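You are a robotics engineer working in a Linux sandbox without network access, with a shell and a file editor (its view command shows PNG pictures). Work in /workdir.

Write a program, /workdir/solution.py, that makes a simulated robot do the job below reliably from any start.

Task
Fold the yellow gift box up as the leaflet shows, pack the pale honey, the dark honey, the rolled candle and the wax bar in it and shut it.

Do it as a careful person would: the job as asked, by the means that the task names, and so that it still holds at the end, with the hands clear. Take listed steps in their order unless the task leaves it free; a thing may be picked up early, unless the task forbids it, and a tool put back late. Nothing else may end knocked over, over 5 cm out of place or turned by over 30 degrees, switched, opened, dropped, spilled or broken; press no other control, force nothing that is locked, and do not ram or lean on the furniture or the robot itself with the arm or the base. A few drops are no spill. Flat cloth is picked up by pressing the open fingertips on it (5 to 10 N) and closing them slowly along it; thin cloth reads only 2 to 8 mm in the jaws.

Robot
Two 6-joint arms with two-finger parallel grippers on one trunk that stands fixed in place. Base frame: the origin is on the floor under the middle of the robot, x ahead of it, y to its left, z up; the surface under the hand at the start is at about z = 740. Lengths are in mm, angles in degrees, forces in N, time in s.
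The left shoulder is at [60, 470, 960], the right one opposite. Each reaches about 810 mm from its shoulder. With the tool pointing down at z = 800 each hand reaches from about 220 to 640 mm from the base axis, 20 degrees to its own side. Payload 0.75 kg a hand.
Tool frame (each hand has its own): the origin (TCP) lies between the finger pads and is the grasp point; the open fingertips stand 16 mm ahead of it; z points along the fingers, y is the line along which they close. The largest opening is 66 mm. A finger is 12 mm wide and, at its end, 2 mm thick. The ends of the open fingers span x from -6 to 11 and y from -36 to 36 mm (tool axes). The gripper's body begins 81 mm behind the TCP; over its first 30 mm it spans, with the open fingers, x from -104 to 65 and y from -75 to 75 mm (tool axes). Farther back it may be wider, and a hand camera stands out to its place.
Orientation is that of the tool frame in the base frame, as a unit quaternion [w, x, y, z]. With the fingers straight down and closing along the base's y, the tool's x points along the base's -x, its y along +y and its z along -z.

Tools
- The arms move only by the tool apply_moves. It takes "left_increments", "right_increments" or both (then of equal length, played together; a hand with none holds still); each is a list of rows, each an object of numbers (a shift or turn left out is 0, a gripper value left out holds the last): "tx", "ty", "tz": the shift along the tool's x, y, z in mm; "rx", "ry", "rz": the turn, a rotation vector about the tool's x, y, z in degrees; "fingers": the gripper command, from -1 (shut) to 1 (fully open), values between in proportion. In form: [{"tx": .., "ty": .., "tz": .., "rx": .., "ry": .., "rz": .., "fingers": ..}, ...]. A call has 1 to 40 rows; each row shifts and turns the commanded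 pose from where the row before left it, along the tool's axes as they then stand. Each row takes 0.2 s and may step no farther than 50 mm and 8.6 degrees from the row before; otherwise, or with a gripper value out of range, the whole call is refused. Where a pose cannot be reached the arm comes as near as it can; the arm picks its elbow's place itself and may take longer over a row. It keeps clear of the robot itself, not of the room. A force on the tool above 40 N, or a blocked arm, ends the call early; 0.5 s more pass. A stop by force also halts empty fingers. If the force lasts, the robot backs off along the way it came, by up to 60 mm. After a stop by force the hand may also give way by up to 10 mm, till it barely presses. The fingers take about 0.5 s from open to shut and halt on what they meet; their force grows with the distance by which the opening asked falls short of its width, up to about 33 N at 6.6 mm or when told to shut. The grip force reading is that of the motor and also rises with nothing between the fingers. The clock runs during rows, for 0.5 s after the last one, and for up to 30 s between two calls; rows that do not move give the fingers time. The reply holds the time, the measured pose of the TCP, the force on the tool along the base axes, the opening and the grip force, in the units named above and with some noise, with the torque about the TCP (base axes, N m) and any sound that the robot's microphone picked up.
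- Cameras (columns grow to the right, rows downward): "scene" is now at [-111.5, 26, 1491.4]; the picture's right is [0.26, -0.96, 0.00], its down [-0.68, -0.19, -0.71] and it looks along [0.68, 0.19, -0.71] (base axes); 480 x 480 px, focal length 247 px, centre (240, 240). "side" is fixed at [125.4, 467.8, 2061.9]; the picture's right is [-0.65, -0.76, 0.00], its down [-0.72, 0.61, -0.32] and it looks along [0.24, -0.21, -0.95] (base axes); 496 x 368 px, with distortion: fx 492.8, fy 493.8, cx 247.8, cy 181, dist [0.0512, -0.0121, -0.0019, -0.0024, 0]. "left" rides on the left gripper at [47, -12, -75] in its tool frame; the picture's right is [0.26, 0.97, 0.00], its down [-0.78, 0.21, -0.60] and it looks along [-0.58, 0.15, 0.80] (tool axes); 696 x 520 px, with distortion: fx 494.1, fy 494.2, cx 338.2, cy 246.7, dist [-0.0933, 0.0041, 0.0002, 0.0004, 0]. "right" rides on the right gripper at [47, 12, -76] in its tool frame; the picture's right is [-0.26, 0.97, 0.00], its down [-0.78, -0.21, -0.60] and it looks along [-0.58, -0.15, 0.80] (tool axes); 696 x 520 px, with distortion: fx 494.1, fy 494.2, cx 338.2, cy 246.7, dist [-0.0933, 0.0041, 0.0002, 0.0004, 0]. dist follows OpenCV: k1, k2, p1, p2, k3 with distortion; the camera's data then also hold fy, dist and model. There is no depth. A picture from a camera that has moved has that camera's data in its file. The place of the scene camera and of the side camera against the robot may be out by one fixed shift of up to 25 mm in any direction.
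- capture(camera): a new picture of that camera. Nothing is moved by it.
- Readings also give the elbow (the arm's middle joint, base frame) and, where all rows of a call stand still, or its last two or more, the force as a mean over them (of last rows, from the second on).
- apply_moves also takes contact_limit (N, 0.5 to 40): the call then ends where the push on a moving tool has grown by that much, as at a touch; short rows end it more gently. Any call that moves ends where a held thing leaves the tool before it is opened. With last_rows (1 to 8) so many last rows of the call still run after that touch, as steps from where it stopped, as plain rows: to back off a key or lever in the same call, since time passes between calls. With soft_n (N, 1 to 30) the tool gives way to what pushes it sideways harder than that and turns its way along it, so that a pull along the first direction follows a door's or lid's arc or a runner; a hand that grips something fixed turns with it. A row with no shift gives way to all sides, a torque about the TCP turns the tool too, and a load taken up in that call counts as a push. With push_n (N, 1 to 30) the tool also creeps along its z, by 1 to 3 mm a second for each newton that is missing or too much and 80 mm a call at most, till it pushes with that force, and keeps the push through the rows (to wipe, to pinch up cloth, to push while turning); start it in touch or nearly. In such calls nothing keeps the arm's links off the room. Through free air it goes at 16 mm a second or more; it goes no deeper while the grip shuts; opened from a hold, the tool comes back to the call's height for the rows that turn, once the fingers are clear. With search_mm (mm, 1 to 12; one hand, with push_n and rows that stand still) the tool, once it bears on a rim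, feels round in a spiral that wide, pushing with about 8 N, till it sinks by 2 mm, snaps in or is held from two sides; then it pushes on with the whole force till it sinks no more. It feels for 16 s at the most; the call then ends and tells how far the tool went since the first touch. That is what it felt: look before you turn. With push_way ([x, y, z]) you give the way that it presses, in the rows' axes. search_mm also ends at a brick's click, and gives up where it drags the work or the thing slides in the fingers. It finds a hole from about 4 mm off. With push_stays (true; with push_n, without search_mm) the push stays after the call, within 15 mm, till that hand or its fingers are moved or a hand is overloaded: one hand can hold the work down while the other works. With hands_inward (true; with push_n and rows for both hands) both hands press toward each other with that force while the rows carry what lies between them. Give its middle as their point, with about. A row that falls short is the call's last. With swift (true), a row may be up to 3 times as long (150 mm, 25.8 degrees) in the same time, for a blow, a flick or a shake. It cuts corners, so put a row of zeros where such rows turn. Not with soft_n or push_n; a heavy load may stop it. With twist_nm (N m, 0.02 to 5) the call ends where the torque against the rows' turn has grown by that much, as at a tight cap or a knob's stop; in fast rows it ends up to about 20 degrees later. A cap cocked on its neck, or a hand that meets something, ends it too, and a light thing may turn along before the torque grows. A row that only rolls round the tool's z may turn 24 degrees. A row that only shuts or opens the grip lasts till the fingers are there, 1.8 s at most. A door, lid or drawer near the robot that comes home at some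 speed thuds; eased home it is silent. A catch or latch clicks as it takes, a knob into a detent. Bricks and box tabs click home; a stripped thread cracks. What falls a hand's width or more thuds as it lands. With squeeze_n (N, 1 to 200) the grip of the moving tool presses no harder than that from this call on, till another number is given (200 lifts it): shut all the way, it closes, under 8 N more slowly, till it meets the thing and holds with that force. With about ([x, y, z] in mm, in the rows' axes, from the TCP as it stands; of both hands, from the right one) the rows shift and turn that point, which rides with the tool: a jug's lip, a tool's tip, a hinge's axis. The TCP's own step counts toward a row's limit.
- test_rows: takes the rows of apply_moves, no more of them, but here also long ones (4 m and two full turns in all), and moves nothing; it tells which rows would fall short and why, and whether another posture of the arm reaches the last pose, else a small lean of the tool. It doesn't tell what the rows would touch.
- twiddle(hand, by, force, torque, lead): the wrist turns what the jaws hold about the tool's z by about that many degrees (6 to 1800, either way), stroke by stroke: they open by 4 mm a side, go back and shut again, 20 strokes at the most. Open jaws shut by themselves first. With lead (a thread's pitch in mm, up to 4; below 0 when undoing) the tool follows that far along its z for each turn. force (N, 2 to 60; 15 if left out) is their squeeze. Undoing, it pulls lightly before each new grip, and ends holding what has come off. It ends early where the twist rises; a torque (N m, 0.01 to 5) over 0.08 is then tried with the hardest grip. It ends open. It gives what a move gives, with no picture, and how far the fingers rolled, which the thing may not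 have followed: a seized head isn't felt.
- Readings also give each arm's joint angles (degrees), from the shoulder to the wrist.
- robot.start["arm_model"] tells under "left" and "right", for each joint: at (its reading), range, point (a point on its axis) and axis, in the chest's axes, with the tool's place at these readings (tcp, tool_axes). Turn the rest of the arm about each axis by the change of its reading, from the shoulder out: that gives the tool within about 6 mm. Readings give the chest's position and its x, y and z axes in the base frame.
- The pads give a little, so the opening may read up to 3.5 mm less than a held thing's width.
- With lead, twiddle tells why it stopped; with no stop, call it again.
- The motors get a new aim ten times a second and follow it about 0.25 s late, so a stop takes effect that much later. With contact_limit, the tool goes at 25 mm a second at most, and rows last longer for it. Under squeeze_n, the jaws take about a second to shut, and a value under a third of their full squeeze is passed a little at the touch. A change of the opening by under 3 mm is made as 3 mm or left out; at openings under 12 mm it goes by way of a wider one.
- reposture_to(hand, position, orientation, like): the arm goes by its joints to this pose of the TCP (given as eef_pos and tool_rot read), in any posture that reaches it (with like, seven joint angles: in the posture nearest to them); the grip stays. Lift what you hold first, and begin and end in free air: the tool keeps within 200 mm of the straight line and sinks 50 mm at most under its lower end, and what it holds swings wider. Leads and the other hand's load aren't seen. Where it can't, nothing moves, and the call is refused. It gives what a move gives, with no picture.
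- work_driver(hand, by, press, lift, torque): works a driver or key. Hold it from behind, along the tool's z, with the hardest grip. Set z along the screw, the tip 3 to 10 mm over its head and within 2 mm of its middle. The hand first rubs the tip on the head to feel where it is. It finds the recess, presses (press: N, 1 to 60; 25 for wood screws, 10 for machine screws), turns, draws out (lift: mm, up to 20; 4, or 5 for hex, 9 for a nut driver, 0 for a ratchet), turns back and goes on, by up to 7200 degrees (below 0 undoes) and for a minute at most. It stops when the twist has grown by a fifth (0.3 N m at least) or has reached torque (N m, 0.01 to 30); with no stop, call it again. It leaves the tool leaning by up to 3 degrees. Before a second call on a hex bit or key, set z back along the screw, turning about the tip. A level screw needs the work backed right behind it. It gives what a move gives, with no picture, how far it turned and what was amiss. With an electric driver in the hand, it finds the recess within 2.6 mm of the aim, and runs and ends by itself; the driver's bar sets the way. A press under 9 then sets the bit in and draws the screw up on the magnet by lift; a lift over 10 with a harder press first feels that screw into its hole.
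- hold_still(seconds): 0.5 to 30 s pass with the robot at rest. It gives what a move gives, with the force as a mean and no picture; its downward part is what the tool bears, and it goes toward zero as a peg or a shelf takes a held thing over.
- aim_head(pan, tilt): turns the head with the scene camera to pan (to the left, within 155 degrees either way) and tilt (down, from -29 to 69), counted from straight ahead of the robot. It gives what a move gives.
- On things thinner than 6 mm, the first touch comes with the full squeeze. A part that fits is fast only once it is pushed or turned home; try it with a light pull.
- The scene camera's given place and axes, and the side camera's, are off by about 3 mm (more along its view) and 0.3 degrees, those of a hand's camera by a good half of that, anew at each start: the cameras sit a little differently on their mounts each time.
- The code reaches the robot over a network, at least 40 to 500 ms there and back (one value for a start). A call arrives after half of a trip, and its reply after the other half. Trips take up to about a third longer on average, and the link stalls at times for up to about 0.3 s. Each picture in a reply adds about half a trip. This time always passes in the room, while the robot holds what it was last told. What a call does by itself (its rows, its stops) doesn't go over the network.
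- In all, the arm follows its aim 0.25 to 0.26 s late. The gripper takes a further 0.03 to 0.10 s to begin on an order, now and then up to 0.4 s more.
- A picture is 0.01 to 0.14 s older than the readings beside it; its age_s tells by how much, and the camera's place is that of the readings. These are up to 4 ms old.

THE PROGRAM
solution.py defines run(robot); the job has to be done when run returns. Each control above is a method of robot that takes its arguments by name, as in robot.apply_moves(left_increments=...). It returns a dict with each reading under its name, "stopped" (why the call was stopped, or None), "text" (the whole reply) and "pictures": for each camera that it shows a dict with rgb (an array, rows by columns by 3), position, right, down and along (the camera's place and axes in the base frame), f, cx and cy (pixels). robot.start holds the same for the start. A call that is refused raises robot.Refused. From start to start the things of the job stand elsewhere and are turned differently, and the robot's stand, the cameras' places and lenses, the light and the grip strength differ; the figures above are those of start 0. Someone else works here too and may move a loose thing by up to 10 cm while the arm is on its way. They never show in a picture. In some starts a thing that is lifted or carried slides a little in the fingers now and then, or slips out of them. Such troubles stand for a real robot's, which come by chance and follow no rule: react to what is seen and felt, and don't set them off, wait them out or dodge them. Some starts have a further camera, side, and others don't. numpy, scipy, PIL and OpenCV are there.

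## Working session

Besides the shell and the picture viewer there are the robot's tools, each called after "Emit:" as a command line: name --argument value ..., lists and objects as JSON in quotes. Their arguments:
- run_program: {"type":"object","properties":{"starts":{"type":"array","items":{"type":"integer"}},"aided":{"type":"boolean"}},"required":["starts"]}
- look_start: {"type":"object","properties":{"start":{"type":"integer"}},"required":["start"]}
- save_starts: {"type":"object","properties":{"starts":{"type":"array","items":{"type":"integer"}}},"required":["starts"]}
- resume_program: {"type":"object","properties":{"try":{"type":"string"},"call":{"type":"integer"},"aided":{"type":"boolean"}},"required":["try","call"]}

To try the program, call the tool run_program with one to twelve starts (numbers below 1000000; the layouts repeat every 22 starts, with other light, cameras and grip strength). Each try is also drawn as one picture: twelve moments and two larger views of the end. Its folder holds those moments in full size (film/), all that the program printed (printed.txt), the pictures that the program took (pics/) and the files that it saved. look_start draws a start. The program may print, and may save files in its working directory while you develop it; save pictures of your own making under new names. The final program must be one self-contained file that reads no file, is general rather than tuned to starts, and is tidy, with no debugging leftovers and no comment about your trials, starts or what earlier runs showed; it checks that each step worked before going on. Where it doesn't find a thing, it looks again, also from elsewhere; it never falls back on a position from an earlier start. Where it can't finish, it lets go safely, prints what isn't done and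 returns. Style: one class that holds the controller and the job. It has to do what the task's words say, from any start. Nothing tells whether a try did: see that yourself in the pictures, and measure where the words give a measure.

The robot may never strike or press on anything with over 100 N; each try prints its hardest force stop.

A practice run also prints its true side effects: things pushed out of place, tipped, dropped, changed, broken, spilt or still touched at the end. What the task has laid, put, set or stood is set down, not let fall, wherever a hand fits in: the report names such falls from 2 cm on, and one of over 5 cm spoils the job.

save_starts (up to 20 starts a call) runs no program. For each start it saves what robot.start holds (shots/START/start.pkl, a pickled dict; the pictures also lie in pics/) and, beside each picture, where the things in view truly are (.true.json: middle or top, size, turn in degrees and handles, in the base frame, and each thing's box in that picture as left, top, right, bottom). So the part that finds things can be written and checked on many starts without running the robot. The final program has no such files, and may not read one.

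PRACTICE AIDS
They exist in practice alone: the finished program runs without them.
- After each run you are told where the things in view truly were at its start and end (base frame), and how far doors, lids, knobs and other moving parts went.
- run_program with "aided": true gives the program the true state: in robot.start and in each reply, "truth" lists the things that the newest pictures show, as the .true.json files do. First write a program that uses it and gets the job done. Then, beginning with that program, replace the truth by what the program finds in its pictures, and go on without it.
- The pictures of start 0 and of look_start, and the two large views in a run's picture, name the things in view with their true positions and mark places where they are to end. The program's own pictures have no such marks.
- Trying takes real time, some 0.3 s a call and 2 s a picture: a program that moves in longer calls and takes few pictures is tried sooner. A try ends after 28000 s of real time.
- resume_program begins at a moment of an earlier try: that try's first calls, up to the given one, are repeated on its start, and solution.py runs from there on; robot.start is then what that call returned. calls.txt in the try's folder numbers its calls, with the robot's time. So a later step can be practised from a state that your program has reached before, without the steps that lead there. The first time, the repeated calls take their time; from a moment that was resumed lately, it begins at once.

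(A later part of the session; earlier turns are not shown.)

```bash
cd /workdir && cat src/5_motion.py
```

```text
ATTEMPTS = 5


class GiftBoxJob:
    """Controls the arms and does the job. Poses and pushes are given in the box frame; trouble raises RuntimeError."""

    def __init__(self, robot):
        self.robot, self.reply = robot, robot.start
        self.left, self.right = self.make_arm("left", -1), self.make_arm("right", 1)
        self.arm = self.left
        self.state = dict.fromkeys(STATE, 0.)
        self.changes, self.locked = {}, set()
        self.room = SimpleNamespace(leaflet=None, table=None, board=None, goods={})
        self.clicked, self.holding = False, None

    # ------------------------------------------------------------ moving an arm

    def make_arm(self, name, sign):
        model = self.reply["arm_model"][name]
        tcp = self.read_tcp(name)
        arm = SimpleNamespace(
            name=name, sign=sign, limits=np.array(model["range"])[MOVING_JOINTS],
            shoulder=np.add(self.reply["chest position"], model["point"][1]), errors=np.zeros(len(ERROR_SPREAD)),
            mount=invert(tcp) @ camera_pose(self.reply["pictures"][name]), command=tcp, in_step=False, fingers=1.,
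            bias=np.zeros(6), heading=np.zeros(6), views=[], took_at=None)
        arm.q = self.read_joints(arm)
        return arm

    def read_tcp(self, name):
        return frame(Rotation.from_quat(np.roll(self.reply[name + "_tool_rot"], -1)).as_matrix(), self.reply[name + "_eef_pos"])

    def read_joints(self, arm):
        return nearest_joints(arm, self.read_tcp(arm.name), np.array(self.reply[arm.name + "_joint angles"])[MOVING_JOINTS])

    @contextmanager
    def using(self, arm):
        self.arm, before = arm, self.arm
        try:
            yield
        finally:
            self.arm = before

    @property
    def place(self):
        return np.array([self.state[key] for key in STATE[:3]])

    @property
    def box(self):
        return on_table(self.place)

    @property
    def expected(self):
        return {**self.state, **self.changes}

    @property
    def headroom(self):
        """The height above which the hand is clear of the box and the goods."""
        return max(90, box_corners(self.expected)[:, 2].max() + 22, box_corners(self.state)[:, 2].max() + 22)

    @property
    def width(self):
        return self.reply[self.arm.name + "_gripper_width"]

    @property
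    def load(self):
        return self.reply[self.arm.name + "_force"][2]

    def reached(self):
        return invert(self.box) @ tip_at(self.arm, self.read_joints(self.arm))

    def aimed(self):
        return invert(self.box) @ tip_at(self.arm, self.arm.q)

    def call(self, control, **arguments):
        """Runs a control with the present arm. Any stop is trouble, unless card has only slid between the fingers."""
        arm = self.arm
        try:
            self.reply = getattr(self.robot, control)(**arguments)
        except self.robot.Refused as refusal:
            raise RuntimeError(f"{control} was refused: {refusal}") from refusal
        self.clicked |= "click" in self.reply["text"]
        if self.reply["stopped"] or "out of reach" in self.reply["text"]:
            arm.q, arm.command, arm.in_step = self.read_joints(arm), self.read_tcp(arm.name), False
            arm.bias = SAG * weight_torques(arm, arm.q)
            reason = self.reply["stopped"] or "a pose was out of reach"
            if "held thing" not in reason or self.width < 1 or arm.took_at is not None:
                raise RuntimeError(reason)

    def lead(self, q, push=None):
        """How far the joints have to be commanded beyond q to overcome weight and friction, and to push."""
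        arm = self.arm
        torques = weight_torques(arm, q)
        extra = (FRICTION + LOAD_FRICTION * abs(torques)) * arm.heading + arm.bias
        if push is not None:
            levers = self.levers(q)
            give = levers * .0573 / STIFFNESS[:, None]
            extra = extra + give @ (self.box[:3, :3] @ push - np.linalg.solve(levers.T @ give, levers.T @ extra))
        return extra - SAG * torques

    def levers(self, q):
        """How far the fingertips move for a degree of each joint."""
        tcp, points, axes = chain(self.arm, q)
        return np.radians(np.cross(axes, (tcp @ TIP)[:3, 3] - points))

    def play(self, postures, width=None, push=None, late=False, **options):
        """One row for each posture. Widths are spread over the rows; `late` holds the quick fingers back by a row."""
        arm = self.arm
        fingers = np.full(len(postures), arm.fingers)
        if width is not None:
            widths = np.interp(np.linspace(0, 1, len(postures) + 1)[1:], np.linspace(0, 1, np.size(width)), np.ravel(width))
            fingers = np.clip(widths / 33 - 1, -1, 1)
        if late:
            postures, fingers = [*postures, postures[-1]], np.r_[arm.fingers, fingers]
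        rows, origins = [], []
        previous = self.read_joints(arm) if push is None else arm.q
        for number, (q, opening) in enumerate(zip(postures, fingers)):
            arm.heading = np.clip(arm.heading + (q - previous) / (.06 if push is None else .4), -1, 1)
            start, goal = arm.command, chain(arm, q + self.lead(q, push))[0]
            offset, rotation = difference(start, goal)
            for part in np.linspace(0, 1, int(max(norm(offset) / 49, norm(rotation) / 8.5)) + 2)[1:]:
                command = blend(start, goal, part)
                values = np.hstack([*difference(arm.command, command), opening]).tolist()
                rows.append(dict(zip(("tx", "ty", "tz", "rx", "ry", "rz", "fingers"), values)))
                origins.append(number)
                arm.command = command
            arm.q, arm.fingers, previous = q, opening, q
        for first in range(0, len(rows), 40):
            self.call("apply_moves", **{arm.name + "_increments": rows[first:first + 40]}, **options)
            if self.reply["stopped"]:
                row = re.search(r"row (\d+)", self.reply["stopped"])
                rest = origins[:first + (int(row[1]) if row else 40)][-1]
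                return self.play(postures[rest:], 33 * (1 + np.r_[0, fingers[rest:]]), push, **options)

    def postures(self, poses, step=25, angle=5.5, q=None):
        """Postures along straight lines through the poses."""
        q = self.arm.q if q is None else q
        start, found = tip_at(self.arm, q), []
        for goal in self.box @ np.reshape(poses, (-1, 4, 4)):
            offset, rotation = difference(start, goal)
            count = max(1, int(np.ceil(max(norm(offset) / step, norm(rotation) / angle) - 1e-3)))
            for part in np.linspace(0, 1, count + 1)[1:]:
                target = posture_for(self.arm, blend(start, goal, part), q)
                found.extend(np.linspace(q, target, int(abs(target - q).max() / (1.6 * angle)) + 2)[1:])
                q = target
            start = goal
        return found

    def go(self, poses, width=None, step=25, angle=5.5, **options):
        self.play(self.postures(poses, step, angle), width, **options)

    def settle(self):
        """Takes out what friction has left between the hand and its aim, in free air."""
        arm = self.arm
        for _ in range(2):
            if norm((self.reached() - self.aimed())[:3, 3]) > 1.2:
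                miss = arm.q - self.read_joints(arm)
                arm.bias = arm.bias + .8 * miss * (miss * arm.heading > 0)
                self.play([arm.q])
        arm.bias = arm.bias / 2

    def press(self, force):
        self.arm.heading[1:3] = np.clip(-force * .0573 * self.levers(self.arm.q)[1:3, 2], -1, 1)
        self.play([self.arm.q] * 2, push=-force * Z)

    def grip(self, width, squeeze=200):
        self.arm.fingers = float(np.clip(width / 33 - 1, -1, 1))
        self.call("apply_moves", **{self.arm.name + "_increments": [{"fingers": self.arm.fingers}]}, squeeze_n=squeeze)

    def pinch(self):
        self.grip(0)
        if not 1 < self.width < 5:
            raise RuntimeError(f"the fingers hold {self.width} mm instead of the card")

    def wait(self, seconds):
        self.call("hold_still", seconds=seconds)

    def reposture(self, q):
        """Goes by the joints; this alone can bend the wrist the other way, and it brings the command back in step."""
        arm = self.arm
        target = q - SAG * weight_torques(arm, q)
        tcp = chain(arm, target)[0]
        self.call("reposture_to", hand=arm.name, position=tcp[:3, 3].tolist(), like=np.insert(target, 2, 0).tolist(),
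                  orientation=np.roll(Rotation.from_matrix(tcp[:3, :3]).as_quat(), 1).tolist())
        arm.q, arm.command, arm.in_step, arm.bias, arm.heading = q, tcp, True, np.zeros(6), np.zeros(6)

    def column(self, q, height):
        """Postures up from q until all of the hand is above a height, as straight as the arm's reach and joints allow."""
        arm, found = self.arm, [q]
        pose = tip_at(arm, q)
        rise = max(0, TABLE_Z + height - apply(pose, HAND_CORNERS)[:, 2].min())
        for z in np.linspace(0, rise, int(np.ceil(rise / 36)) + 1)[1:]:
            wrist = chain(arm, found[0])[1][4] + z * Z - arm.shoulder
            q = posture_for(arm, shift(*z * Z - unit(wrist) * max(0, norm(wrist) - 599)) @ pose, q)
            found.append(np.clip(q, arm.limits[:, 0] + 6, arm.limits[:, 1] - 6))
        return found

    def arc(self, start, goal):
        """Postures evenly between two, as few as the rows allow."""
        poses = [chain(self.arm, q)[0] for q in np.linspace(start, goal, 9)]
        size = max(max(norm(offset) / 42, norm(rotation) / 7.5) for offset, rotation in map(difference, poses, poses[1:]))
        return list(np.linspace(start, goal, int(max(8 * size, abs(goal - start).max() / 12)) + 2)[1:])

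    def travel(self, q, width=None, height=None):
        """Up, over the box and down to a posture."""
        arm = self.arm
        line = np.linspace(tip_at(arm, arm.q)[:2, 3], tip_at(arm, q)[:2, 3], 9)
        height = height or (self.headroom if norm(line - self.place[:2]).min() < 260 else 90)
        by_joints = q[4] * arm.q[4] < 0 or not arm.in_step
        for extra in range(45 * by_joints, 106, 15):
            up, down = self.column(arm.q, height + extra), self.column(q, height + extra)[::-1]
            over = self.arc(up[-1], down[0])
            if min(apply(tip_at(arm, p), HAND_CORNERS)[:, 2].min() for p in over) > TABLE_Z + height - 8:
                break
        held = 33 * (arm.fingers + 1)
        width = held if width is None else width
        if by_joints:
            self.play(up)
            self.reposture(down[0])
            up = over = []
        if len(down) > 1:
            down.insert(-1, .3 * down[-2] + .7 * down[-1])
        self.play(up[1:] + over + down, [held] * max(len(up), 1) + [width] * len(over + down))

    def choose(self, *paths, bends=(1, -1)):
        """The number of the path that leaves the joints most leeway, and the posture in which to begin it."""
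        options = [(*leeway(self.arm, self.box @ np.array(path), bend), number)
                   for number, path in enumerate(paths) for bend in bends]
        spare, q, number = max(options, key=lambda option: option[0] - .02 * abs(option[1][3]))
        if spare < 1:
            raise RuntimeError("the arm can't reach the work")
        return number, q

    def approach(self, path, width, lead_in=()):
        """Travels to a path's beginning, by way of some poses before it."""
        self.travel(self.choose([*lead_in, *path])[1], width)
        if len(lead_in):
            self.go([*lead_in[1:], path[0]])
        self.settle()

    def park(self):
        arm = self.arm
        spot = arm.shoulder * (1, 1, 0) + (300, 40, TABLE_Z + 300)
        self.travel(posture_for(arm, hand_pose(spot), RESTING), 66)

    # ------------------------------------------------------------ looking

    def capture(self, camera):
        self.reply = {**self.reply, **self.robot.capture(camera=camera)}
        return self.reply["pictures"][camera]

    def snapshot(self):
        return make_view(self.capture(self.arm.name), self.arm, self.read_joints(self.arm))

    def photograph(self, target, distance, swivel=0, tilt=0, lean=0):
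        """A hand camera's view of a point of the base frame, from the side of the shoulder swivelled by an angle."""
        arm = self.arm
        bearing = turn(Z, atan2(*(target - arm.shoulder)[1::-1]))
        camera = invert(TIP) @ arm.mount
        height = self.headroom if norm(target[:2] - self.place[:2]) < 200 else 90
        for more, back in lattice((0, -10, 10, -20, 20, 30, 40), range(0, 200, 20)):
            pose = bearing @ turn(X, tilt) @ turn(Y, -lean - more) @ turn(Z, swivel + 15 * arm.sign) @ hand_pose(0 * X)
            pose[:3, 3] = target - apply(pose @ camera, unit((0, -.2, 1)) * (distance + back))
            (spare, q), corners = leeway(arm, pose[None], 1), apply(pose, HAND_CORNERS)
            if spare > 5 and corners[:, 2].min() > TABLE_Z + height and clearance(self.room, corners).min() > 25:
                self.travel(q, 66)
                return self.snapshot()
        raise RuntimeError("the arm can't bring its camera to the work")

    def calibrate(self, shots):
        """Learns how far the arm's readings are off, from views of the flat blank in different postures."""
        arm = self.arm
        arm.views, spread = [], LOOSE if arm is self.left else {}
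        for x, y, *viewpoint in shots:
            view = self.photograph(apply(self.box, (x, y, 0)), *viewpoint)
            rough = overlay([view], self.state)
            refine([view], rough, rough, LOOSE, (24, 14, 8, 5, 3, 3), jitter=20)
            count, share = support([view])
            if count > 80 and share > .8:
                view.jitter = np.zeros(6)
                mount_camera(view)
                arm.views.append(view)
                for tolerance in (60, 20, 6, 2, 1, 1):
                    self.state = adjust(arm.views, self.state, self.state, spread, tolerance, .5, calibrate=True)
        if len(arm.views) < .6 * len(shots):
            raise RuntimeError(f"the {arm.name} hand's camera doesn't see the flat box")

    def search(self, find, enough, what):
        """Looks round with the head until a thing is found; gives its place and the view."""
        for pan, tilt in (15, 45), (-12, 52), (35, 52), (10, 66), (10, 30):
            self.call("aim_head", pan=pan, tilt=tilt)
            view = make_view(self.capture("scene"))
            place, score = find(view)
            if score > enough:
                return place, view
        raise RuntimeError(f"{what} isn't seen")

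    def survey(self):
        """Finds the blank, the leaflet, the table and the board, and calibrates both arms."""
        room = self.room
        for arm in self.right, self.left:
            with self.using(arm):
                self.park()
        blank, view = self.search(find_blank, .6, "the flat box")
        self.state.update(zip(STATE, blank))
        room.table = find_table(view, blank[:2])
        room.leaflet = self.search(find_leaflet, .4, "the leaflet")[0]
        room.board = self.search(find_board, .1, "the board with the goods")[0]
        self.calibrate([(60, 0, 430), (20, 0, 300, 75), (0, 30, 240, 40, -30), (130, 0, 250, 0, 0, -15), (0, -30, 240, -40, 30),
                        (20, 0, 300, -75), (40, 0, 260, -140, 0, 20)])
        head_error = (self.place - blank) * (1, 1, 0)
        room.leaflet, room.board = room.leaflet + head_error, room.board + head_error
        room.table[:, 2] -= room.table[:, :2] @ head_error[:2]
        self.park()
        with self.using(self.right):
            self.calibrate([(30, -60, 420), (0, -120, 300, 45, -15), (60, -120, 300, -45, 15)])
            self.look_at_goods(list(GOODS), list(GOODS), room.board)
            self.park()

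    def look(self):
        """Finds the box again and measures its creases, from more sides if those that were worked on don't show well."""
        middles = [apply(folded(crease, self.expected), PANELS[crease].corners).mean(0) for crease in self.changes]
        target = apply(self.box, np.mean(middles or [0 * X], 0) * (.3, .8, .5) - 12 * X)
        views = []
        for viewpoint in (410,), (400, 35, -20), (400, -35, 20), (540,):
            views.append(self.photograph(target, *viewpoint))
            state, lead = fit_box(views, self.state, self.changes, self.locked)
            count, share = support(views)
            if count > 50 and share > .45 and lead > 3:
                self.state, self.changes = state, {}
                return
        raise RuntimeError("the box isn't seen as it should be")

    def look_at_goods(self, names, wanted, near):
        """Finds the named things round a place, from two sides, and from farther off if a wanted one isn't there."""
        for distance, swivel in (250 + 35 * len(wanted), 45), (450, 25), (450, 70):
            views = [self.photograph(np.r_[near[:2], TABLE_Z + 30], distance, way * swivel) for way in (1, -1)]
            found = find_goods(views, names, near)
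            if len(found) == len(GOODS):
                self.room.board = board_under(found, self.room.board)
            self.room.goods.update(found)
            if set(wanted) <= set(found):
                return
        raise RuntimeError("not seen: " + ", ".join(set(wanted) - set(found)))
```

```bash
cd /workdir && cat src/2_grips.py; cat mk full.txt dryjob.txt ed.py
```

```text
# ---------------------------------------------------------------- the hand's ways round the box, in the box frame

WALL = {1: "back", -1: "front"}
EAR = {1: "back ear", -1: "front ear"}
UPRIGHT = 89.3
HOLDING = (93, 86, 100)
EARS_IN = {"front": 85, "back": 72, **{(ear, side): 80 for ear in EAR.values() for side in (1, -1)}}
TRAY = {crease: UPRIGHT for crease in CREASES if "lid" not in PANELS[crease].moved_by}


def drum(radius, heights):
    return np.array([(radius * cos(angle), radius * sin(angle), z) for angle, z in lattice(range(0, 360, 15), heights)])


# Each thing's yellow part, its width, where it is gripped, how far the hand leans, and its place in the box.
GOODS = {"pale honey": SimpleNamespace(solid=drum(19.3, (30, 39)), width=40, grip=(3, 0, 20), lean=36, slot=(25, -40)),
         "dark honey": SimpleNamespace(solid=drum(19.3, (30, 39)), width=40, grip=(3, 0, 20), lean=36, slot=(25, 11)),
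         "rolled candle": SimpleNamespace(solid=drum(16, (0, 34)), width=32, grip=(4, 0, 17), lean=25, slot=(-9, -15)),
         "wax bar": SimpleNamespace(solid=lattice((-21.5, 21.5), (-12.5, 12.5), (0, 20)), width=26, grip=(0, 0, 6), lean=27,
                                    slot=(3, 48))}


def steering_grip():
    """Both fingertips on the flat left back ear, 57 mm apart."""
    return hand_pose((88, 116.5, CARD), jaws=(-44, 39, 0))


def carrying_grip():
    return folded("front", {"front": 87}) @ hand_pose((-76.5, 0, CARD / 2), X, Z)


def prying_pose(end, height, lean, width):
    """One fingertip is on the flat wall beside its left ear, and the hand leans about that fingertip."""
    return turn(X, lean, (0, 79.5, height)) @ hand_pose((85 * end, 81.5 + width / 2, height))


def wall_pose(end, wall, ear):
    """Holds the left ear of a wall."""
    pose = hand_pose((98 * end, 122, CARD / 2), (-cos(52) * end, -sin(52), 0), end * Z)
    return folded((EAR[end], 1), {WALL[end]: wall, (EAR[end], 1): ear}) @ pose


def wall_path(end, start, stop):
    """Swings a wall by its ear, which is bent so that the hand stays above the table."""
    keys = np.array([(0, 48, 0), (20, 42, 0), (40, 33, 0), (60, 22, 0), (80, 8, -1), (100, -5, -2), (120, -15, -2), (168, -36, -2)])
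    walls = np.linspace(start, stop, int(abs(stop - start) / 20) + 2)
    ears, drops = (np.interp(walls, keys[:, 0], keys[:, column]) for column in (1, 2))
    return [shift(z=drop) @ wall_pose(end, wall, ear) for wall, ear, drop in zip(walls, ears, drops)]


def ear_pose(end, side, outward, away, roll, width):
    """One fingertip pins the flat side wall while the other sweeps the ear in; the hand leans outward and away."""
    gap, beyond = (44, 38.5) if end > 0 else (42, 41)
    up = unit((-end * sin(away) / cos(away), side * sin(outward) / cos(outward), 1))
    jaws = np.array([end * cos(roll), -side * sin(roll), 0])
    jaws = unit(jaws - Z * (jaws @ up) / up[2])
    pose = hand_pose((end * (56.5 - gap), side * (90 + beyond), CARD) + jaws * width / 2, -up, side * jaws)
    return shift(z=5.2 * abs(pose[2, 0]) + 2 * max(jaws[2], 0)) @ pose


def ear_stages(end, count):
    if end > 0:
        return between([(46, -3, 5, 66), (46, 0, 12, 27), (42, 22, 36, 24), (26, 28, 54, 32), (8, 27, 60, 66)], count)
    return between([(36, -2, 4, 66), (36, 2, 12, 27), (33, 16, 30, 26), (22, 22, 50, 28), (2, 18, 60, 66)], count)


def rocking_grip(side, angle):
    return folded("front", {"front": angle}) @ hand_pose((-76.5, -20 * side, CARD / 2), (cos(25), side * sin(25), 0), -side * Z)


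def rocked(side, roll):
    """The box rolled over the crease of a side wall that lies on the table."""
    return turn(-Y, np.interp(roll, (40, 90), (0, 22)), (-58.2, 0, 0)) @ turn(-side * X, roll, (0, 93.3 * side, CARD / 2))


def back_ear_grip(side, wall, ear):
    pose = hand_pose((100.5, 121 * side, CARD / 2), (-cos(39), -side * sin(39), 0), -side * Z)
    return folded(("back ear", side), {"back": wall, ("back ear", side): ear}) @ pose


def side_pose(side, y, z, lean, width=0):
    """Puts the outer fingertip (the inner one if width is negative) at y and z, the hand leaning outward."""
    return (shift(-8, side * y, z) @ turn(X, -side * lean)
            @ hand_pose((0, -side * width / 2, 5.2 * sin(22)), (sin(22), 0, -cos(22))))


def side_path(side, outer, top, inner):
    """Holds the inner wall, and with it raises the outer wall and begins to roll over it."""
    path = []
    for outer, top, inner in between([(outer, top, inner), (70, 8, 8), (83, 21, 13), (88, 44, 17)], 4):
        slopes = np.cumsum([outer, top, inner])
        lengths = np.array([63, 6.9, 45])
        path.append(side_pose(side, 93.3 + lengths @ cos(slopes), CARD / 2 + lengths @ sin(slopes), 90 - slopes[2]))
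    return path


def goods_grip(name, foot, heading, lean):
    return shift(*foot) @ turn(Z, heading) @ hand_pose(GOODS[name].grip, (sin(lean), 0, -cos(lean)))


def packing_path(name):
    """Comes in over the right wall and down to the thing's place."""
    pose = goods_grip(name, (*GOODS[name].slot, CARD), 0, GOODS[name].lean)
    return [shift(-20, -170 - pose[1, 3], 75) @ pose, shift(-10, 0, 75) @ pose, shift(z=45) @ pose, pose]


def holding_pose(heading):
    """The shut right hand, lying nearly flat, bears on the right wall."""
    return hand_pose((-5, -79, 68), (cos(heading) * sin(70), sin(heading) * sin(70), -cos(70)), Z)


def holding_path(pose):
    back = unit(pose[:3, 2] * (-1, -1, 0))
    return np.array([shift(*280 * back + 130 * Z) @ pose, shift(z=50) @ pose @ shift(z=-100), shift(z=5) @ pose @ shift(z=-70)])


def wing_pose(side, angle, lid=0):
    pose = hand_pose((195.6, 130 * side, CARD / 2), (-cos(18), -side * sin(18), 0), -side * Z)
    return folded(("wing", side), {"back": UPRIGHT, "lid": lid, ("wing", side): angle}) @ pose


def tuck_pose(angle, slant, lid=0):
    pose = hand_pose((273.2, 0, CARD / 2), (-cos(slant), -sin(slant), 0), Z)
    return folded("tuck", {"back": UPRIGHT, "lid": lid, "tuck": angle}) @ pose


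def closing_path(tuck, count):
    """Poses and widths: one finger on the lid and one on the tuck flap curl the flap in and lead it behind the front wall."""
    keys = [(0, tuck - 12, 5, 30, 0), (0, tuck, 10, 30, 0), (12, 70, 25, 15, 0), (16, 90, 38, 4, 0), (18, 108, 42, 0, 0),
            (35, 108, 42, -1, 4), (55, 108, 42, -1, 9), (66, 108, 42, -1, 12)]
    poses, widths = [], []
    for lid, tuck, behind, gap, ahead in between(keys, count):
        angles = {"back": UPRIGHT, "lid": lid, "tuck": tuck}
        on_lid, on_tuck = apply(folded("lid", angles), (229.2 - behind, 0, -gap)), apply(folded("tuck", angles), (267.2, 0, 0))
        jaws = unit(on_lid - on_tuck)
        widths.append(min(66, norm(on_lid - on_tuck)))
        poses.append(shift(ahead) @ hand_pose(on_tuck + jaws * widths[-1] / 2, np.cross(Y, jaws), jaws))
    return poses, widths


def lid_pose(lid, lean, width):
    """The rear fingertip on the lid."""
    spot = apply(folded("lid", {"back": UPRIGHT, "lid": lid}), (187.2, 0, 0)) + 12 * X
    return shift(*spot) @ turn(Y, -lean) @ hand_pose((-width / 2, 0, 0), jaws=X)


def stage(paths, shapes, helping=(), enough=30):
    """What a stage of the job needs of the box's place: one path of each group in reach, and free room.

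    The paths are the left hand's, and `helping` are the right hand's.
    """
    groups = [(hand, np.array(group).reshape(-1, *np.shape(group)[-3:]))
              for hand, some in (("left", paths), ("right", helping)) for group in some]
    room = np.vstack(shapes + [apply(group[0], HAND_CORNERS).reshape(-1, 3) for _, group in groups])
    return SimpleNamespace(groups=groups, room=room[np.unique(room // 15, axis=0, return_index=True)[1]], enough=enough)


def either_way(path):
    return [path, [pose @ FLIP for pose in path]]


def stages():
    def prying(end):
        return [prying_pose(end, 70, 0, 66)] + [prying_pose(end, 2, lean, 61) for lean in (0, 15, 30, 47)]

    carrying = either_way([carrying_grip()])
    flaps_up = {**EARS_IN, ("outer", 1): 44, ("outer", -1): 44}
    return {
        "back wall": stage([prying(1), [shift(0, 22, 0) @ wall_pose(1, 0, 48)] + wall_path(1, 0, 120)],
                           [box_corners({"back": angle}) for angle in (0, 30, 120)], enough=15),
        "front wall": stage([wall_path(1, 90, 168), prying(-1), [shift(0, 22, 0) @ wall_pose(-1, 0, 48)] + wall_path(-1, 0, 168),
                             carrying], [box_corners({"back": back, "front": front}) for back, front in ((147, 0), (80, 25))]),
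        "ears": stage([[ear_pose(end, side, *keys) for keys in ear_stages(end, 3)] for end in (1, -1) for side in (1, -1)]
                      + [carrying], [box_corners(EARS_IN)]),
        "rocking": stage([[rocked(side, roll) @ rocking_grip(side, 90) for roll in range(0, 93, 23)] for side in (1, -1)],
                         [box_corners(EARS_IN)] + [apply(rocked(side, roll), box_corners({**EARS_IN, ("outer", side): roll}))
                                                   for side in (1, -1) for roll in (45, 70, 92)]),
        "sides": stage([side_path(side, 42, 0, 0) + [side_pose(side, 50, 65, lean) for lean in (-40, -20, 0, 15)]
                        + [side_pose(side, 88, 18, lean) for lean in (6, -21)] for side in (1, -1)]
                       + [[back_ear_grip(1, 72, 78), back_ear_grip(1, 92, 90)], carrying], [box_corners(flaps_up)]),
        "packing": stage([packing_path(name) for name in GOODS] + [carrying],
                         [box_corners(TRAY), lattice((-100, -50, 0, 50), (-130, -160), [20])]),
        "lid": stage([[wing_pose(side, angle) for angle in range(0, 165, 20)] for side in (1, -1)]
                     + [sum((either_way([tuck_pose(angle, slant) for angle in range(0, 101, 10)]) for slant in (0, 25, -25)), []),
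                        either_way(closing_path(56, 1)[0] + [lid_pose(89, -8, 66)]), carrying], [box_corners(TRAY)],
                     helping=[[[holding_pose(heading)] for heading in HOLDING]])}


STAGES = stages()


cd /workdir; cat src/[0-9]*.py src/truth.py src/dev.py - > solution.py; python3 -m pyflakes solution.py 2>/dev/null | grep -i undefined; python3 -c "import runpy; runpy.run_path('solution.py')"
ATTEMPTS=2
def job(robot): Dev(robot).work()
class Dry(Dev):
    def survey(s):
        r=pickle.load(open('/workdir/data/rooms.pkl','rb'))[s.robot.r.lay]; s.truth(); s.low=(99,); s.pl=[]
        s.state.update(zip(STATE,r['box'])); s.room.leaflet=r['leaflet']; s.room.table=r['table']
        s.room.goods={k:np.r_[s.things[k]['centre'][:2],s.things[k]['yaw'],8] for k in GOODS if k in s.things}; s.room.board=board_under(s.room.goods,np.r_[np.mean(list(s.room.goods.values()),0)[:2],0]) if not r['board'] else np.r_[r['board']['centre'][:2],r['board']['yaw']]
        for a in s.right,s.left:
            with s.using(a): s.park()
        with s.using(s.right): s.look_at_goods(0,list(GOODS),s.room.board); s.park()
    def snapshot(s): pass
    def save(s,tag=''): pass
    def look(s): s.photograph(apply(s.box,(0,0,20)),390); s.state=s.expected; s.changes={}
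    def look_at_goods(s,n,w,near): [s.photograph(np.r_[near[:2],770],250+35*len(w),a) for a in(45,-45)]
    def rep(s,tag=''): s.clicked=True
    @property
    def width(s): return 38 if s.arm.fingers<-.9 and {'take','set_down'}&{f.name for f in traceback.extract_stack()} else super().width
    def better_place(s,name,grips):
        p=super().better_place(name,grips); s.pl.append('%.0f,%.0f,%.0f'%tuple(p) if (p!=s.place).any() else 'm%.0f|'%s.merits(STAGES[name],p[None])[0]); return p
    def bring_nearer(s,n): super().bring_nearer(n); s.pl.append('R'+n[0])
    def play(s,ps,*a,**k):
        r=SimpleNamespace(leaflet=s.room.leaflet,board=None,goods={})
        P=np.vstack([apply(tip_at(s.arm,q),HAND_CORNERS) for q in ps]); P=P[(P[:,0]>200)|(P[:,2]<950)]; c=clearance(r,P); s.low=min(s.low,(round(c.min()),s.done,P[c.argmin()].astype(int).tolist())); super().play(ps,*a,**k)
def say(*a): _out.append(' '.join(map(str,a)))
def job(robot):
    j=Dry(robot)
    try: j.work()
    finally: say('DRY',' '.join(j.pl),j.low,*[l for l in _out if l.startswith('FAIL')][:2],'\n')
def rep(f,a,b):
    import glob
    f=glob.glob(f'/workdir/src/{f}*')[0]; s=open(f).read(); assert s.count(a)==1,(s.count(a),a[:60]); open(f,'w').write(s.replace(a,b))
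```

```bash
cd /workdir && cat src/1_geometry.py | sed -n 1,298p; cat src/dev.py src/truth.py; cat sm lg keep
```

```text
"""Folds the yellow gift box, packs the honey, the candle and the wax in it and shuts it.

Lengths are in mm, angles in degrees and forces in N. A pose is a 4 x 4 matrix, and a hand's pose is that of
the point between its fingertips. The box frame lies on the table under the middle of the box's base, with x
toward the lid and y to the left; `side` is 1 on the box's left and -1 on its right, `end` is 1 at its back
and -1 at its front.
"""
import re
from contextlib import contextmanager, suppress
from types import SimpleNamespace

import cv2
import numpy as np
from scipy.optimize import linear_sum_assignment
from scipy.spatial import ConvexHull
from scipy.spatial.transform import Rotation

# ---------------------------------------------------------------- rigid motions

X, Y, Z = np.eye(3)
SAME = np.eye(4)


def sin(angle):
    return np.sin(np.radians(angle))


def cos(angle):
    return np.cos(np.radians(angle))


def atan2(y, x):
    return np.degrees(np.arctan2(y, x))


def acos(value):
    return np.degrees(np.arccos(np.clip(value, -1, 1)))


def wrap(angle):
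    return (angle + 180) % 360 - 180


def norm(vectors):
    return np.linalg.norm(vectors, axis=-1)


def unit(vectors):
    return np.asarray(vectors, float) / np.maximum(norm(vectors), 1e-9)[..., None]


def frame(axes, origin):
    pose = np.eye(4)
    pose[:3, :3], pose[:3, 3] = axes, origin
    return pose


def shift(x=0., y=0., z=0.):
    return frame(np.eye(3), (x, y, z))


def turn(axis, angle, pivot=(0, 0, 0)):
    axes = cv2.Rodrigues(unit(axis) * np.radians(angle))[0]
    return frame(axes, pivot - axes @ pivot)


def spin(index, angles):
    """Rotation matrices about one coordinate axis, for any array of angles."""
    axes = np.zeros(np.shape(angles) + (3, 3))
    i, j = (index + 1) % 3, (index + 2) % 3
    axes[..., index, index] = 1
    axes[..., i, i] = axes[..., j, j] = cos(angles)
    axes[..., j, i] = sin(angles)
    axes[..., i, j] = -axes[..., j, i]
    return axes


def invert(pose):
    return frame(pose[:3, :3].T, -pose[:3, :3].T @ pose[:3, 3])


def apply(poses, points):
    points = np.asarray(points, float)
    origins = poses[..., None, :3, 3] if points.ndim > 1 else poses[..., :3, 3]
    return points @ np.swapaxes(poses[..., :3, :3], -1, -2) + origins


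def difference(start, goal):
    """The shift and the rotation vector that lead from one pose to another, in the axes of the first."""
    step = invert(start) @ goal
    return step[:3, 3], Rotation.from_matrix(step[:3, :3]).as_rotvec(degrees=True)


def nudge(offset, rotation):
    return shift(*offset) @ turn(rotation, norm(rotation))


def blend(start, goal, part):
    offset, rotation = difference(start, goal)
    return start @ nudge(offset * part, rotation * part)


def hand_pose(tip, along=-Z, jaws=Y):
    """The fingers point `along` and close along `jaws`."""
    z = unit(along)
    x = unit(np.cross(jaws, z))
    return frame(np.c_[x, np.cross(z, x), z], tip)


def between(keys, count):
    """Rows of numbers that run through the key rows, with `count` steps from each to the next."""
    keys = np.array(keys, float)
    return np.vstack([keys[:1]] + [np.linspace(a, b, count + 1)[1:] for a, b in zip(keys, keys[1:])])


def lattice(*axes):
    return np.stack(np.meshgrid(*axes, indexing="ij"), -1).reshape(-1, len(axes)).astype(float)


TABLE_Z = 740.
FLIP = turn(Z, 180)


def on_table(places):
    """The poses of places (x, y, yaw) on the table."""
    places = np.asarray(places, float)
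    poses = np.zeros(places.shape[:-1] + (4, 4))
    poses[..., :3, :3] = spin(2, places[..., 2])
    poses[..., :2, 3] = places[..., :2]
    poses[..., 2:, 3] = TABLE_Z, 1
    return poses


# ---------------------------------------------------------------- the arms

MOVING_JOINTS = [0, 1, 3, 4, 5, 6]
UPPER_ARM, FOREARM, HAND = np.array([59.55, 0, 300]), 300., 199.8
TIP = shift(4, 0, 16)
RESTING = np.array([0., 0, 90, 0, 90, 0])
# The joints' give: degrees of sag for each N m of weight, degrees lost to friction (at rest and for each N m),
# and N m for each degree under a push.
SAG = np.array([0, .166, .134, .6, .4, 0])
FRICTION = np.array([.21, .63, .46, .2, .29, .31])
LOAD_FRICTION = np.array([0, .083, 0, .107, .18, 0])
STIFFNESS = np.array([2.5, 4.2, 7, .8, 2.5, .5])
# How far the readings may be off: six joint zeros, the shoulder's place, the camera's place and its turn.
ERROR_SPREAD = np.r_[[3.] * 6, 8, 8, 3, [2.] * 3, [.2] * 3]
# Corners of the fingers, their rail, the motor mount, the camera and the wrist.
HAND_CORNERS = np.vstack([lattice((-6, 6), (-36, 36), (0,)), lattice((-9, 9), (-44, 44), (-28,)),
                          lattice((-29, 21), (-75, 75), (-97, -127)), lattice((-108,), (-28, 28), (-97, -135)),
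                          lattice((61,), (-35, 0, 35), (-78, -125)), lattice((-39, 31), (-40, 40), (-240,))])


def chain(arm, q):
    """The TCP's pose at these joint angles, a point on each joint's axis, and the axes."""
    waist = spin(2, arm.sign * q[0])
    upper = waist @ spin(1, q[1])
    fore = upper @ spin(1, q[2])
    rolled = fore @ spin(2, arm.sign * q[3])
    tool = rolled @ spin(1, q[4]) @ spin(2, arm.sign * q[5])
    elbow = arm.shoulder + upper @ UPPER_ARM
    wrist = elbow + fore[:, 2] * FOREARM
    points = [arm.shoulder, arm.shoulder, elbow, elbow + fore[:, 2] * 200, wrist, wrist + tool[:, 2] * 105]
    axes = [arm.sign * Z, waist[:, 1], waist[:, 1], arm.sign * fore[:, 2], rolled[:, 1], arm.sign * tool[:, 2]]
    return frame(tool, wrist + tool[:, 2] * HAND), np.array(points), np.array(axes)


def joints_for(arm, tcp, bend):
    """Joint angles for any array of TCP poses, with the wrist bent forward (1) or back (-1)."""
    wrist = tcp[..., :3, 3] - tcp[..., :3, 2] * HAND - arm.shoulder
    span, upper, offset = norm(wrist), norm(UPPER_ARM), atan2(UPPER_ARM[0], UPPER_ARM[2])
    waist = atan2(wrist[..., 1], wrist[..., 0])
    shoulder = (atan2(norm(wrist[..., :2]), wrist[..., 2]) - offset
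                - acos((upper ** 2 + span ** 2 - FOREARM ** 2) / (2 * upper * span)))
    elbow = 180 + offset - acos((upper ** 2 + FOREARM ** 2 - span ** 2) / (2 * upper * FOREARM))
    rest = spin(1, -shoulder - elbow) @ spin(2, -waist) @ tcp[..., :3, :3]
    roll, pitch = atan2(bend * rest[..., 1, 2], bend * rest[..., 0, 2]), bend * acos(rest[..., 2, 2])
    rest = spin(1, -pitch) @ spin(2, -roll) @ rest
    twist = atan2(rest[..., 1, 0], rest[..., 0, 0])
    return np.stack([arm.sign * waist, shoulder, elbow, arm.sign * roll, pitch, arm.sign * twist], -1)


def nearest_joints(arm, tcp, like):
    options = [like + wrap(joints_for(arm, tcp, bend) - like) for bend in (1, -1)]
    return min(options, key=lambda q: np.abs(q - like).sum())


def tip_at(arm, q):
    """Where the fingertips truly are when the motors read q."""
    return shift(*arm.errors[6:9]) @ chain(arm, q + arm.errors[:6])[0] @ TIP


def posture_for(arm, pose, like):
    """What the motors have to read for the fingertips to be at the pose."""
    tcp = shift(*-arm.errors[6:9]) @ pose @ invert(TIP)
    return nearest_joints(arm, tcp, like + arm.errors[:6]) - arm.errors[:6]


def leeway(arm, paths, bend):
    """How many degrees the joints keep from their ends and from stretched postures along each path."""
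    q = joints_for(arm, shift(*-arm.errors[6:9]) @ paths @ invert(TIP), bend)
    q = np.unwrap(q, period=360, axis=-2) - arm.errors[:6]
    spare = np.concatenate([q - arm.limits[:, 0], arm.limits[:, 1] - q, abs(q[..., 4:5]) - 4, q[..., 2:3] - 20], -1)
    return spare.min((-1, -2)), q[..., 0, :]


def weight_torques(arm, q):
    tcp, points, axes = chain(arm, q)
    middles = points[1:5] + (points[2:] - points[1:5]) * np.array([[.7], [.55], [.5], [.5]])
    middles = np.vstack([middles, apply(tcp, [-12, 0, -110])])
    weights = np.outer([.8, .32, .41, .12, .7], -9.81e-3 * Z)
    return np.array([0] + [axes[j] @ np.cross(middles[j - 1:] - points[j], weights[j - 1:]).sum(0) for j in range(1, 6)])


# ---------------------------------------------------------------- the box

CARD = 2.8


def blank_panels():
    """Each panel of the flat blank: its parent, a point on its crease, the crease's direction and its outline."""
    def mirrored(*half):
        return list(half) + [(x, -y) for x, y in half[::-1]]

    panels = {
        "base": (None, (0, 0), Z, mirrored((-56.5, 93.3), (56.5, 93.3))),
        "front": ("base", (-56.5, 0), Y, mirrored((-56.5, 90), (-119.3, 90))),
        "back": ("base", (56.5, 0), -Y, mirrored((56.5, 90), (119.5, 90))),
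        "lid": ("back", (119.5, 0), -Y, mirrored((119.5, 82), (229.2, 82))),
        "tuck": ("lid", (229.2, 0), -Y,
                 mirrored((229.2, 78.2), (265, 78.2), (273.1, 76.7), (280.4, 72.2), (285.3, 65.6), (287.6, 55.2)))}
    ear = np.array([(59.8, 90), (117.3, 90), (115.8, 117.2), (102.3, 142.7), (64.3, 142.7), (60, 138.5)])
    wing = [(122.8, 82), (123.9, 91), (127.7, 100), (134.3, 109.6), (143.8, 118.9), (157.5, 129.3), (169.2, 136.4),
            (204.3, 136.4), (223.6, 82)]
    flaps = [("front ear", "front", ear * (-1, 1)), ("back ear", "back", ear), ("wing", "lid", wing),
             ("outer", "base", [(-58.2, 93.3), (58.2, 93.3), (58.2, 156.3), (-58.2, 156.3)]),
             ("top", "outer", [(-54, 156.3), (54, 156.3), (54, 163.2), (-54, 163.2)]),
             ("inner", "top", [(-53.9, 163.2), (53.9, 163.2), (51, 224.4), (-51, 224.4)])]
    for side in (1, -1):
        for name, parent, outline in flaps:
            outline = np.array(outline) * (1, side)
            panels[name, side] = (parent if parent in panels else (parent, side), outline[0], side * X, outline)
    for name, (parent, pivot, axis, outline) in panels.items():
        outline = np.array(outline, float)
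        outline = outline[::int(np.sign(cv2.contourArea(outline.astype(np.float32), True)))]
        outward = unit((np.roll(outline, -1, 0) - outline) @ [[0, -1], [1, 0]])
        panels[name] = SimpleNamespace(parent=parent, pivot=np.r_[pivot, CARD / 2], axis=axis, outward=outward,
                                       corners=np.c_[outline, np.full(len(outline), CARD / 2)],
                                       reach=(outline * outward).sum(1))
        panels[name].moved_by = [name] + (panels[parent].moved_by if parent else [])
    return panels


PANELS = blank_panels()
CREASES = list(PANELS)[1:]
STATE = ["x", "y", "yaw"] + CREASES
MOVED_BY = np.array([[key not in PANELS or key in panel.moved_by for key in STATE] for panel in PANELS.values()])


def edge_samples():
    """Rows of panel number, x, y, outward x, outward y, and whether the card is cut (1) or slotted (2) there."""
    rows = []
    for number, (name, panel) in enumerate(PANELS.items()):
        for start, stop, outward in zip(panel.corners[:, :2], np.roll(panel.corners[:, :2], -1, 0), panel.outward):
            count = max(1, int(norm(stop - start) / 5))
            for point in start + np.outer((np.arange(count) + .5) / count, stop - start):
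                creased = any((other.outward @ (point + .3 * outward) < other.reach).all() for other in PANELS.values())
                notch = name == "front" and abs(point[1]) < 13 and not creased
                tab = abs(point[1]) > 224 and 17 < abs(point[0]) < 43
                if not notch and not tab:
                    rows.append([number, *point, *outward, not creased])
    for end, side, x, wall in lattice((1, -1), (1, -1), (21, 25, 30, 35, 39), (1, -1)):
        rows.append([0, end * x, side * (87 - 2.3 * wall), 0, side * wall, 2])
    return np.array(rows, float)


EDGES = edge_samples()
EDGE_PANEL = EDGES[:, 0].astype(int)


def folded(name, angles):
    """Takes points of the flat blank to where they are in the box frame when the creases stand at these angles."""
    panel = PANELS[name]
    return SAME if name == "base" else folded(panel.parent, angles) @ turn(panel.axis, angles.get(name, 0), panel.pivot)


def panel_poses(state):
    poses = {"base": on_table([state["x"], state["y"], state["yaw"]])}
    for name in CREASES:
        panel = PANELS[name]
        poses[name] = poses[panel.parent] @ turn(panel.axis, state[name], panel.pivot)
    return np.array(list(poses.values()))


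def box_corners(angles):
    return np.vstack([apply(folded(name, angles), panel.corners) for name, panel in PANELS.items()])


import pickle,glob,traceback,time,copy
np.set_printoptions(precision=1,suppress=True,linewidth=200)
_out=[]
def say(*a): _out.append(' '.join(map(str,a))); open('out.txt','w').write('\n'.join(_out)+'\n')
class Count:
    def __init__(s,r): s.r=r; s.start=r.start; s.Refused=r.Refused; s.n=0; s.hook=None
    def __getattr__(s,a):
        def f(**k):
            r=getattr(s.r,a)(**k); s.n+=1; return r
        return f
class Dev(GiftBoxJob):
    verbose=0
    def __init__(s,robot,run=None,n=0):
        s.done=0; s.tr=[]
        r=Count(robot); s.log=[]; s.saves={}; s.T={}; s.things={}; s.t0=time.time()
        if run: s.__dict__.update(pickle.loads(pickle.load(open(glob.glob(f'/workdir/*/{run}/states.pkl')[0],'rb'))[n])); s.robot=r; s.reply=robot.start; r.n=n
        else: super().__init__(r)
    def save(s,tag=''):
        vs=[a.views for a in(s.left,s.right)]
        for a in(s.left,s.right): a.views=[SimpleNamespace(**{k:x for k,x in v.__dict__.items() if k not in('rgb','yellow','open','tint','card')}) for v in a.views]
        s.saves[s.robot.n]=pickle.dumps({k:v for k,v in s.__dict__.items() if k not in('robot','reply','log','saves','t0','verbose','survey')}); s.left.views,s.right.views=vs
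        pickle.dump(s.saves,open('states.pkl','wb'))
        if tag: say(f"#{s.robot.n} {tag} t={s.reply['clock']:.0f}")
    def truth(s):
        t=s.reply.get('truth',[]); s.things.update({x['name']:x for x in t}); return true_state(t,s.state['yaw'])
    def capture(s,camera):
        p=super().capture(camera); T=s.truth(); s.T.update(T)
        s.log.append(dict(n=s.robot.n,cam=camera,pic=dict(p,rgb=cv2.imencode('.webp',p['rgb'],[cv2.IMWRITE_WEBP_QUALITY,101])[1]),q=s.read_joints(s.arm),T=dict(s.T),things=dict(s.things),seen=[x['name'] for x in s.reply.get('truth',[])],state=dict(s.state),changes=dict(s.changes),locked=set(s.locked),
            arm=SimpleNamespace(**{**s.arm.__dict__,'views':[]}),room=copy.deepcopy(s.room),stack=[f.name for f in traceback.extract_stack()][-8:-1]))
        pickle.dump(s.log[-1],open(f'pic{s.robot.n:04d}.pkl','wb')); return p
    def rep(s,tag=''):
        T=s.truth(); ch={k:v for k,v in T.items() if k in CREASES and abs(v-s.T.get(k,0))>1.5}; s.T.update(ch); b=''
        if 'x' in T: b=f"box{apply(invert(s.box),[T['x'],T['y'],s.things['yellow gift box']['centre'][2]]).round().astype(int)}{T['yaw']-s.state['yaw']:.0f}/{s.things['yellow gift box']['tilt']}"
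        say(s.robot.n,tag,s.aimed()[:3,3].round().astype(int),'e',(s.reached()-s.aimed())[:3,3],'F',(s.box[:3,:3].T@s.reply[s.arm.name+'_force']).round().astype(int),'w',s.width,b,' '.join(f'{SHORT[k]}={v:.0f}' for k,v in ch.items()))
    def call(s,control,**k):
        try: super().call(control,**k)
        except RuntimeError as e: s.rep('STOP '+str(e)[:100]); raise
        ex=[l for l in s.reply['text'].split('\n') if l and not l.startswith(('left','right','clock','chest','head','stop'))]
        if ex: say(s.robot.n,*ex)
        s.rep([f.name for f in traceback.extract_stack() if f.name not in('call','play','go')][-1])
    def look(s):
        ch=list(s.changes); n=len(s.log)
        try: super().look()
        finally:
            T=s.T; d=[s.state[k]-T.get(k,0) for k in STATE[:3]]
            say('LOOK',len(s.log)-n,s.place,'d',np.array(d),*[f'{SHORT[k]}={s.state[k]:.0f}/{T.get(k,0):.0f}' for k in CREASES if k in ch or T and abs(s.state[k]-T.get(k,0))>6])
    def look_at_goods(s,*a):
        try: super().look_at_goods(*a)
        finally: say('GOODS',s.arm.name,*[f"{k[:4]} {v} d{v[:2]-s.things[k]['centre'][:2] if k in s.things else ''}" for k,v in s.room.goods.items() if k in a[1]])
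    def better_place(s,name,grips):
        p=super().better_place(name,grips); say('PLACE',name,s.place,'->',p,s.merits(STAGES[name],np.array([s.place,p]))); return p
    def work(s,first=None,last=99):
        steps=sum(s.plan().values(),[])
        for i in range(s.done if first is None else first,min(last+1,len(steps))):
            f,*a=steps[i]; s.done=i; s.save(f'step{i} {f.__name__}{a}')
            def g(*a):
                try: return f(*a)
                except RuntimeError as e: say('FAIL',f.__name__,a,str(e)[:90]); s.save(); raise
            if i==0: s.survey=g
            try: s.insist(g,*a)
            finally: s.__dict__.pop('survey',0)
        s.done=i+1; s.save('END')
def run(robot):
    try: job(robot)
    except Exception as e: say('HALT',[l.strip() for l in traceback.format_exc().split('\n') if '^^' not in l][-2:-7:-1] if type(e) is not RuntimeError else e)
def which(robot,*opts):
    """picks the saved state whose clock is nearest"""
    def t(o): return float(re.search(rf'^#{o[1]} .*t=(\d+)',open(f'/workdir/data/{o[0]}/out.txt').read(),re.M)[1])
    return min(opts,key=lambda o:abs(t(o)-robot.start['clock'])+np.abs(pickle.loads(pickle.load(open(f'/workdir/data/{o[0]}/states.pkl','rb'))[o[1]])['left'].command[:3,3]-robot.start['left_eef_pos']).sum()/10)
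SHORT={'front':'fw','back':'bw','lid':'lid','tuck':'tuck','x':'x','y':'y','yaw':'yaw'}
for _s,_k in((1,'l'),(-1,'r')): SHORT.update({(n,_s):_k+a for n,a in(('front ear','fe'),('back ear','be'),('wing','lw'),('outer','ow'),('top','wt'),('inner','iw'))})
LONG={v:k for k,v in SHORT.items()}
def true_state(things,yaw=0):
    sh=lambda k:{'lid':'lid','tuck flap':'tuck'}.get(k,''.join(w[0] for w in k.split()))
    t={sh(t['name'].replace('yellow gift box ','')) if 'gift box ' in t['name'] else t['name']:t for t in things}
    s={LONG[k]:v['now'] for k,v in t.items() if 'now' in v and k in LONG}; b=t.get('yellow gift box')
    if b:
        A=[(0,0)]; B=[b['centre'][:2]]
        for n,p in{'row':(0,-93.3),'low':(0,93.3),'fw':(-56.5,0),'bw':(56.5,0)}.items():
            if n in t and 'pivot' in t[n]: A.append(p); B.append(t[n]['pivot'][:2])
        A=np.array(A,float);B=np.array(B); a=A-A.mean(0);q=B-B.mean(0); y=yaw+(b['yaw']+90-yaw+90)%180-90
        y=atan2((a[:,0]*q[:,1]-a[:,1]*q[:,0]).sum()+4e3*sin(y),(a*q).sum()+4e3*cos(y)); p=B.mean(0)-spin(2,y)[:2,:2]@A.mean(0); s.update(x=p[0],y=p[1],yaw=y)
    return s
#!/bin/bash
# summary of runs: ./sm NNN [pattern]
for d in /workdir/runs/$1_*; do echo "== $(basename $d): $(grep '^#' $d/out.txt | tail -1)"; grep -E "${2:-FAIL|HALT}" $d/out.txt | sed 's/  */ /g' | cut -c1-${3:-150}; done
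#!/bin/bash
# ./lg NNN start from to
awk -v a=$3 -v b=$4 '{if($1 ~ /^[0-9]+$/) n=$1; if(n>=a&&n<=b) print}' /workdir/data/$1_start$2/out.txt | grep -vE "^[0-9]+ (${5:-travel|reposture})" | sed 's/  */ /g; s/\[ /[/g; s/stopped in //; s/; the commanded pose is now the [a-z]*//' | cut -c1-150
for d in /workdir/runs/$1_*; do t=/workdir/data/$(basename $d); mkdir -p $t; cp -n $d/*.pkl $d/out.txt $t/; done
```

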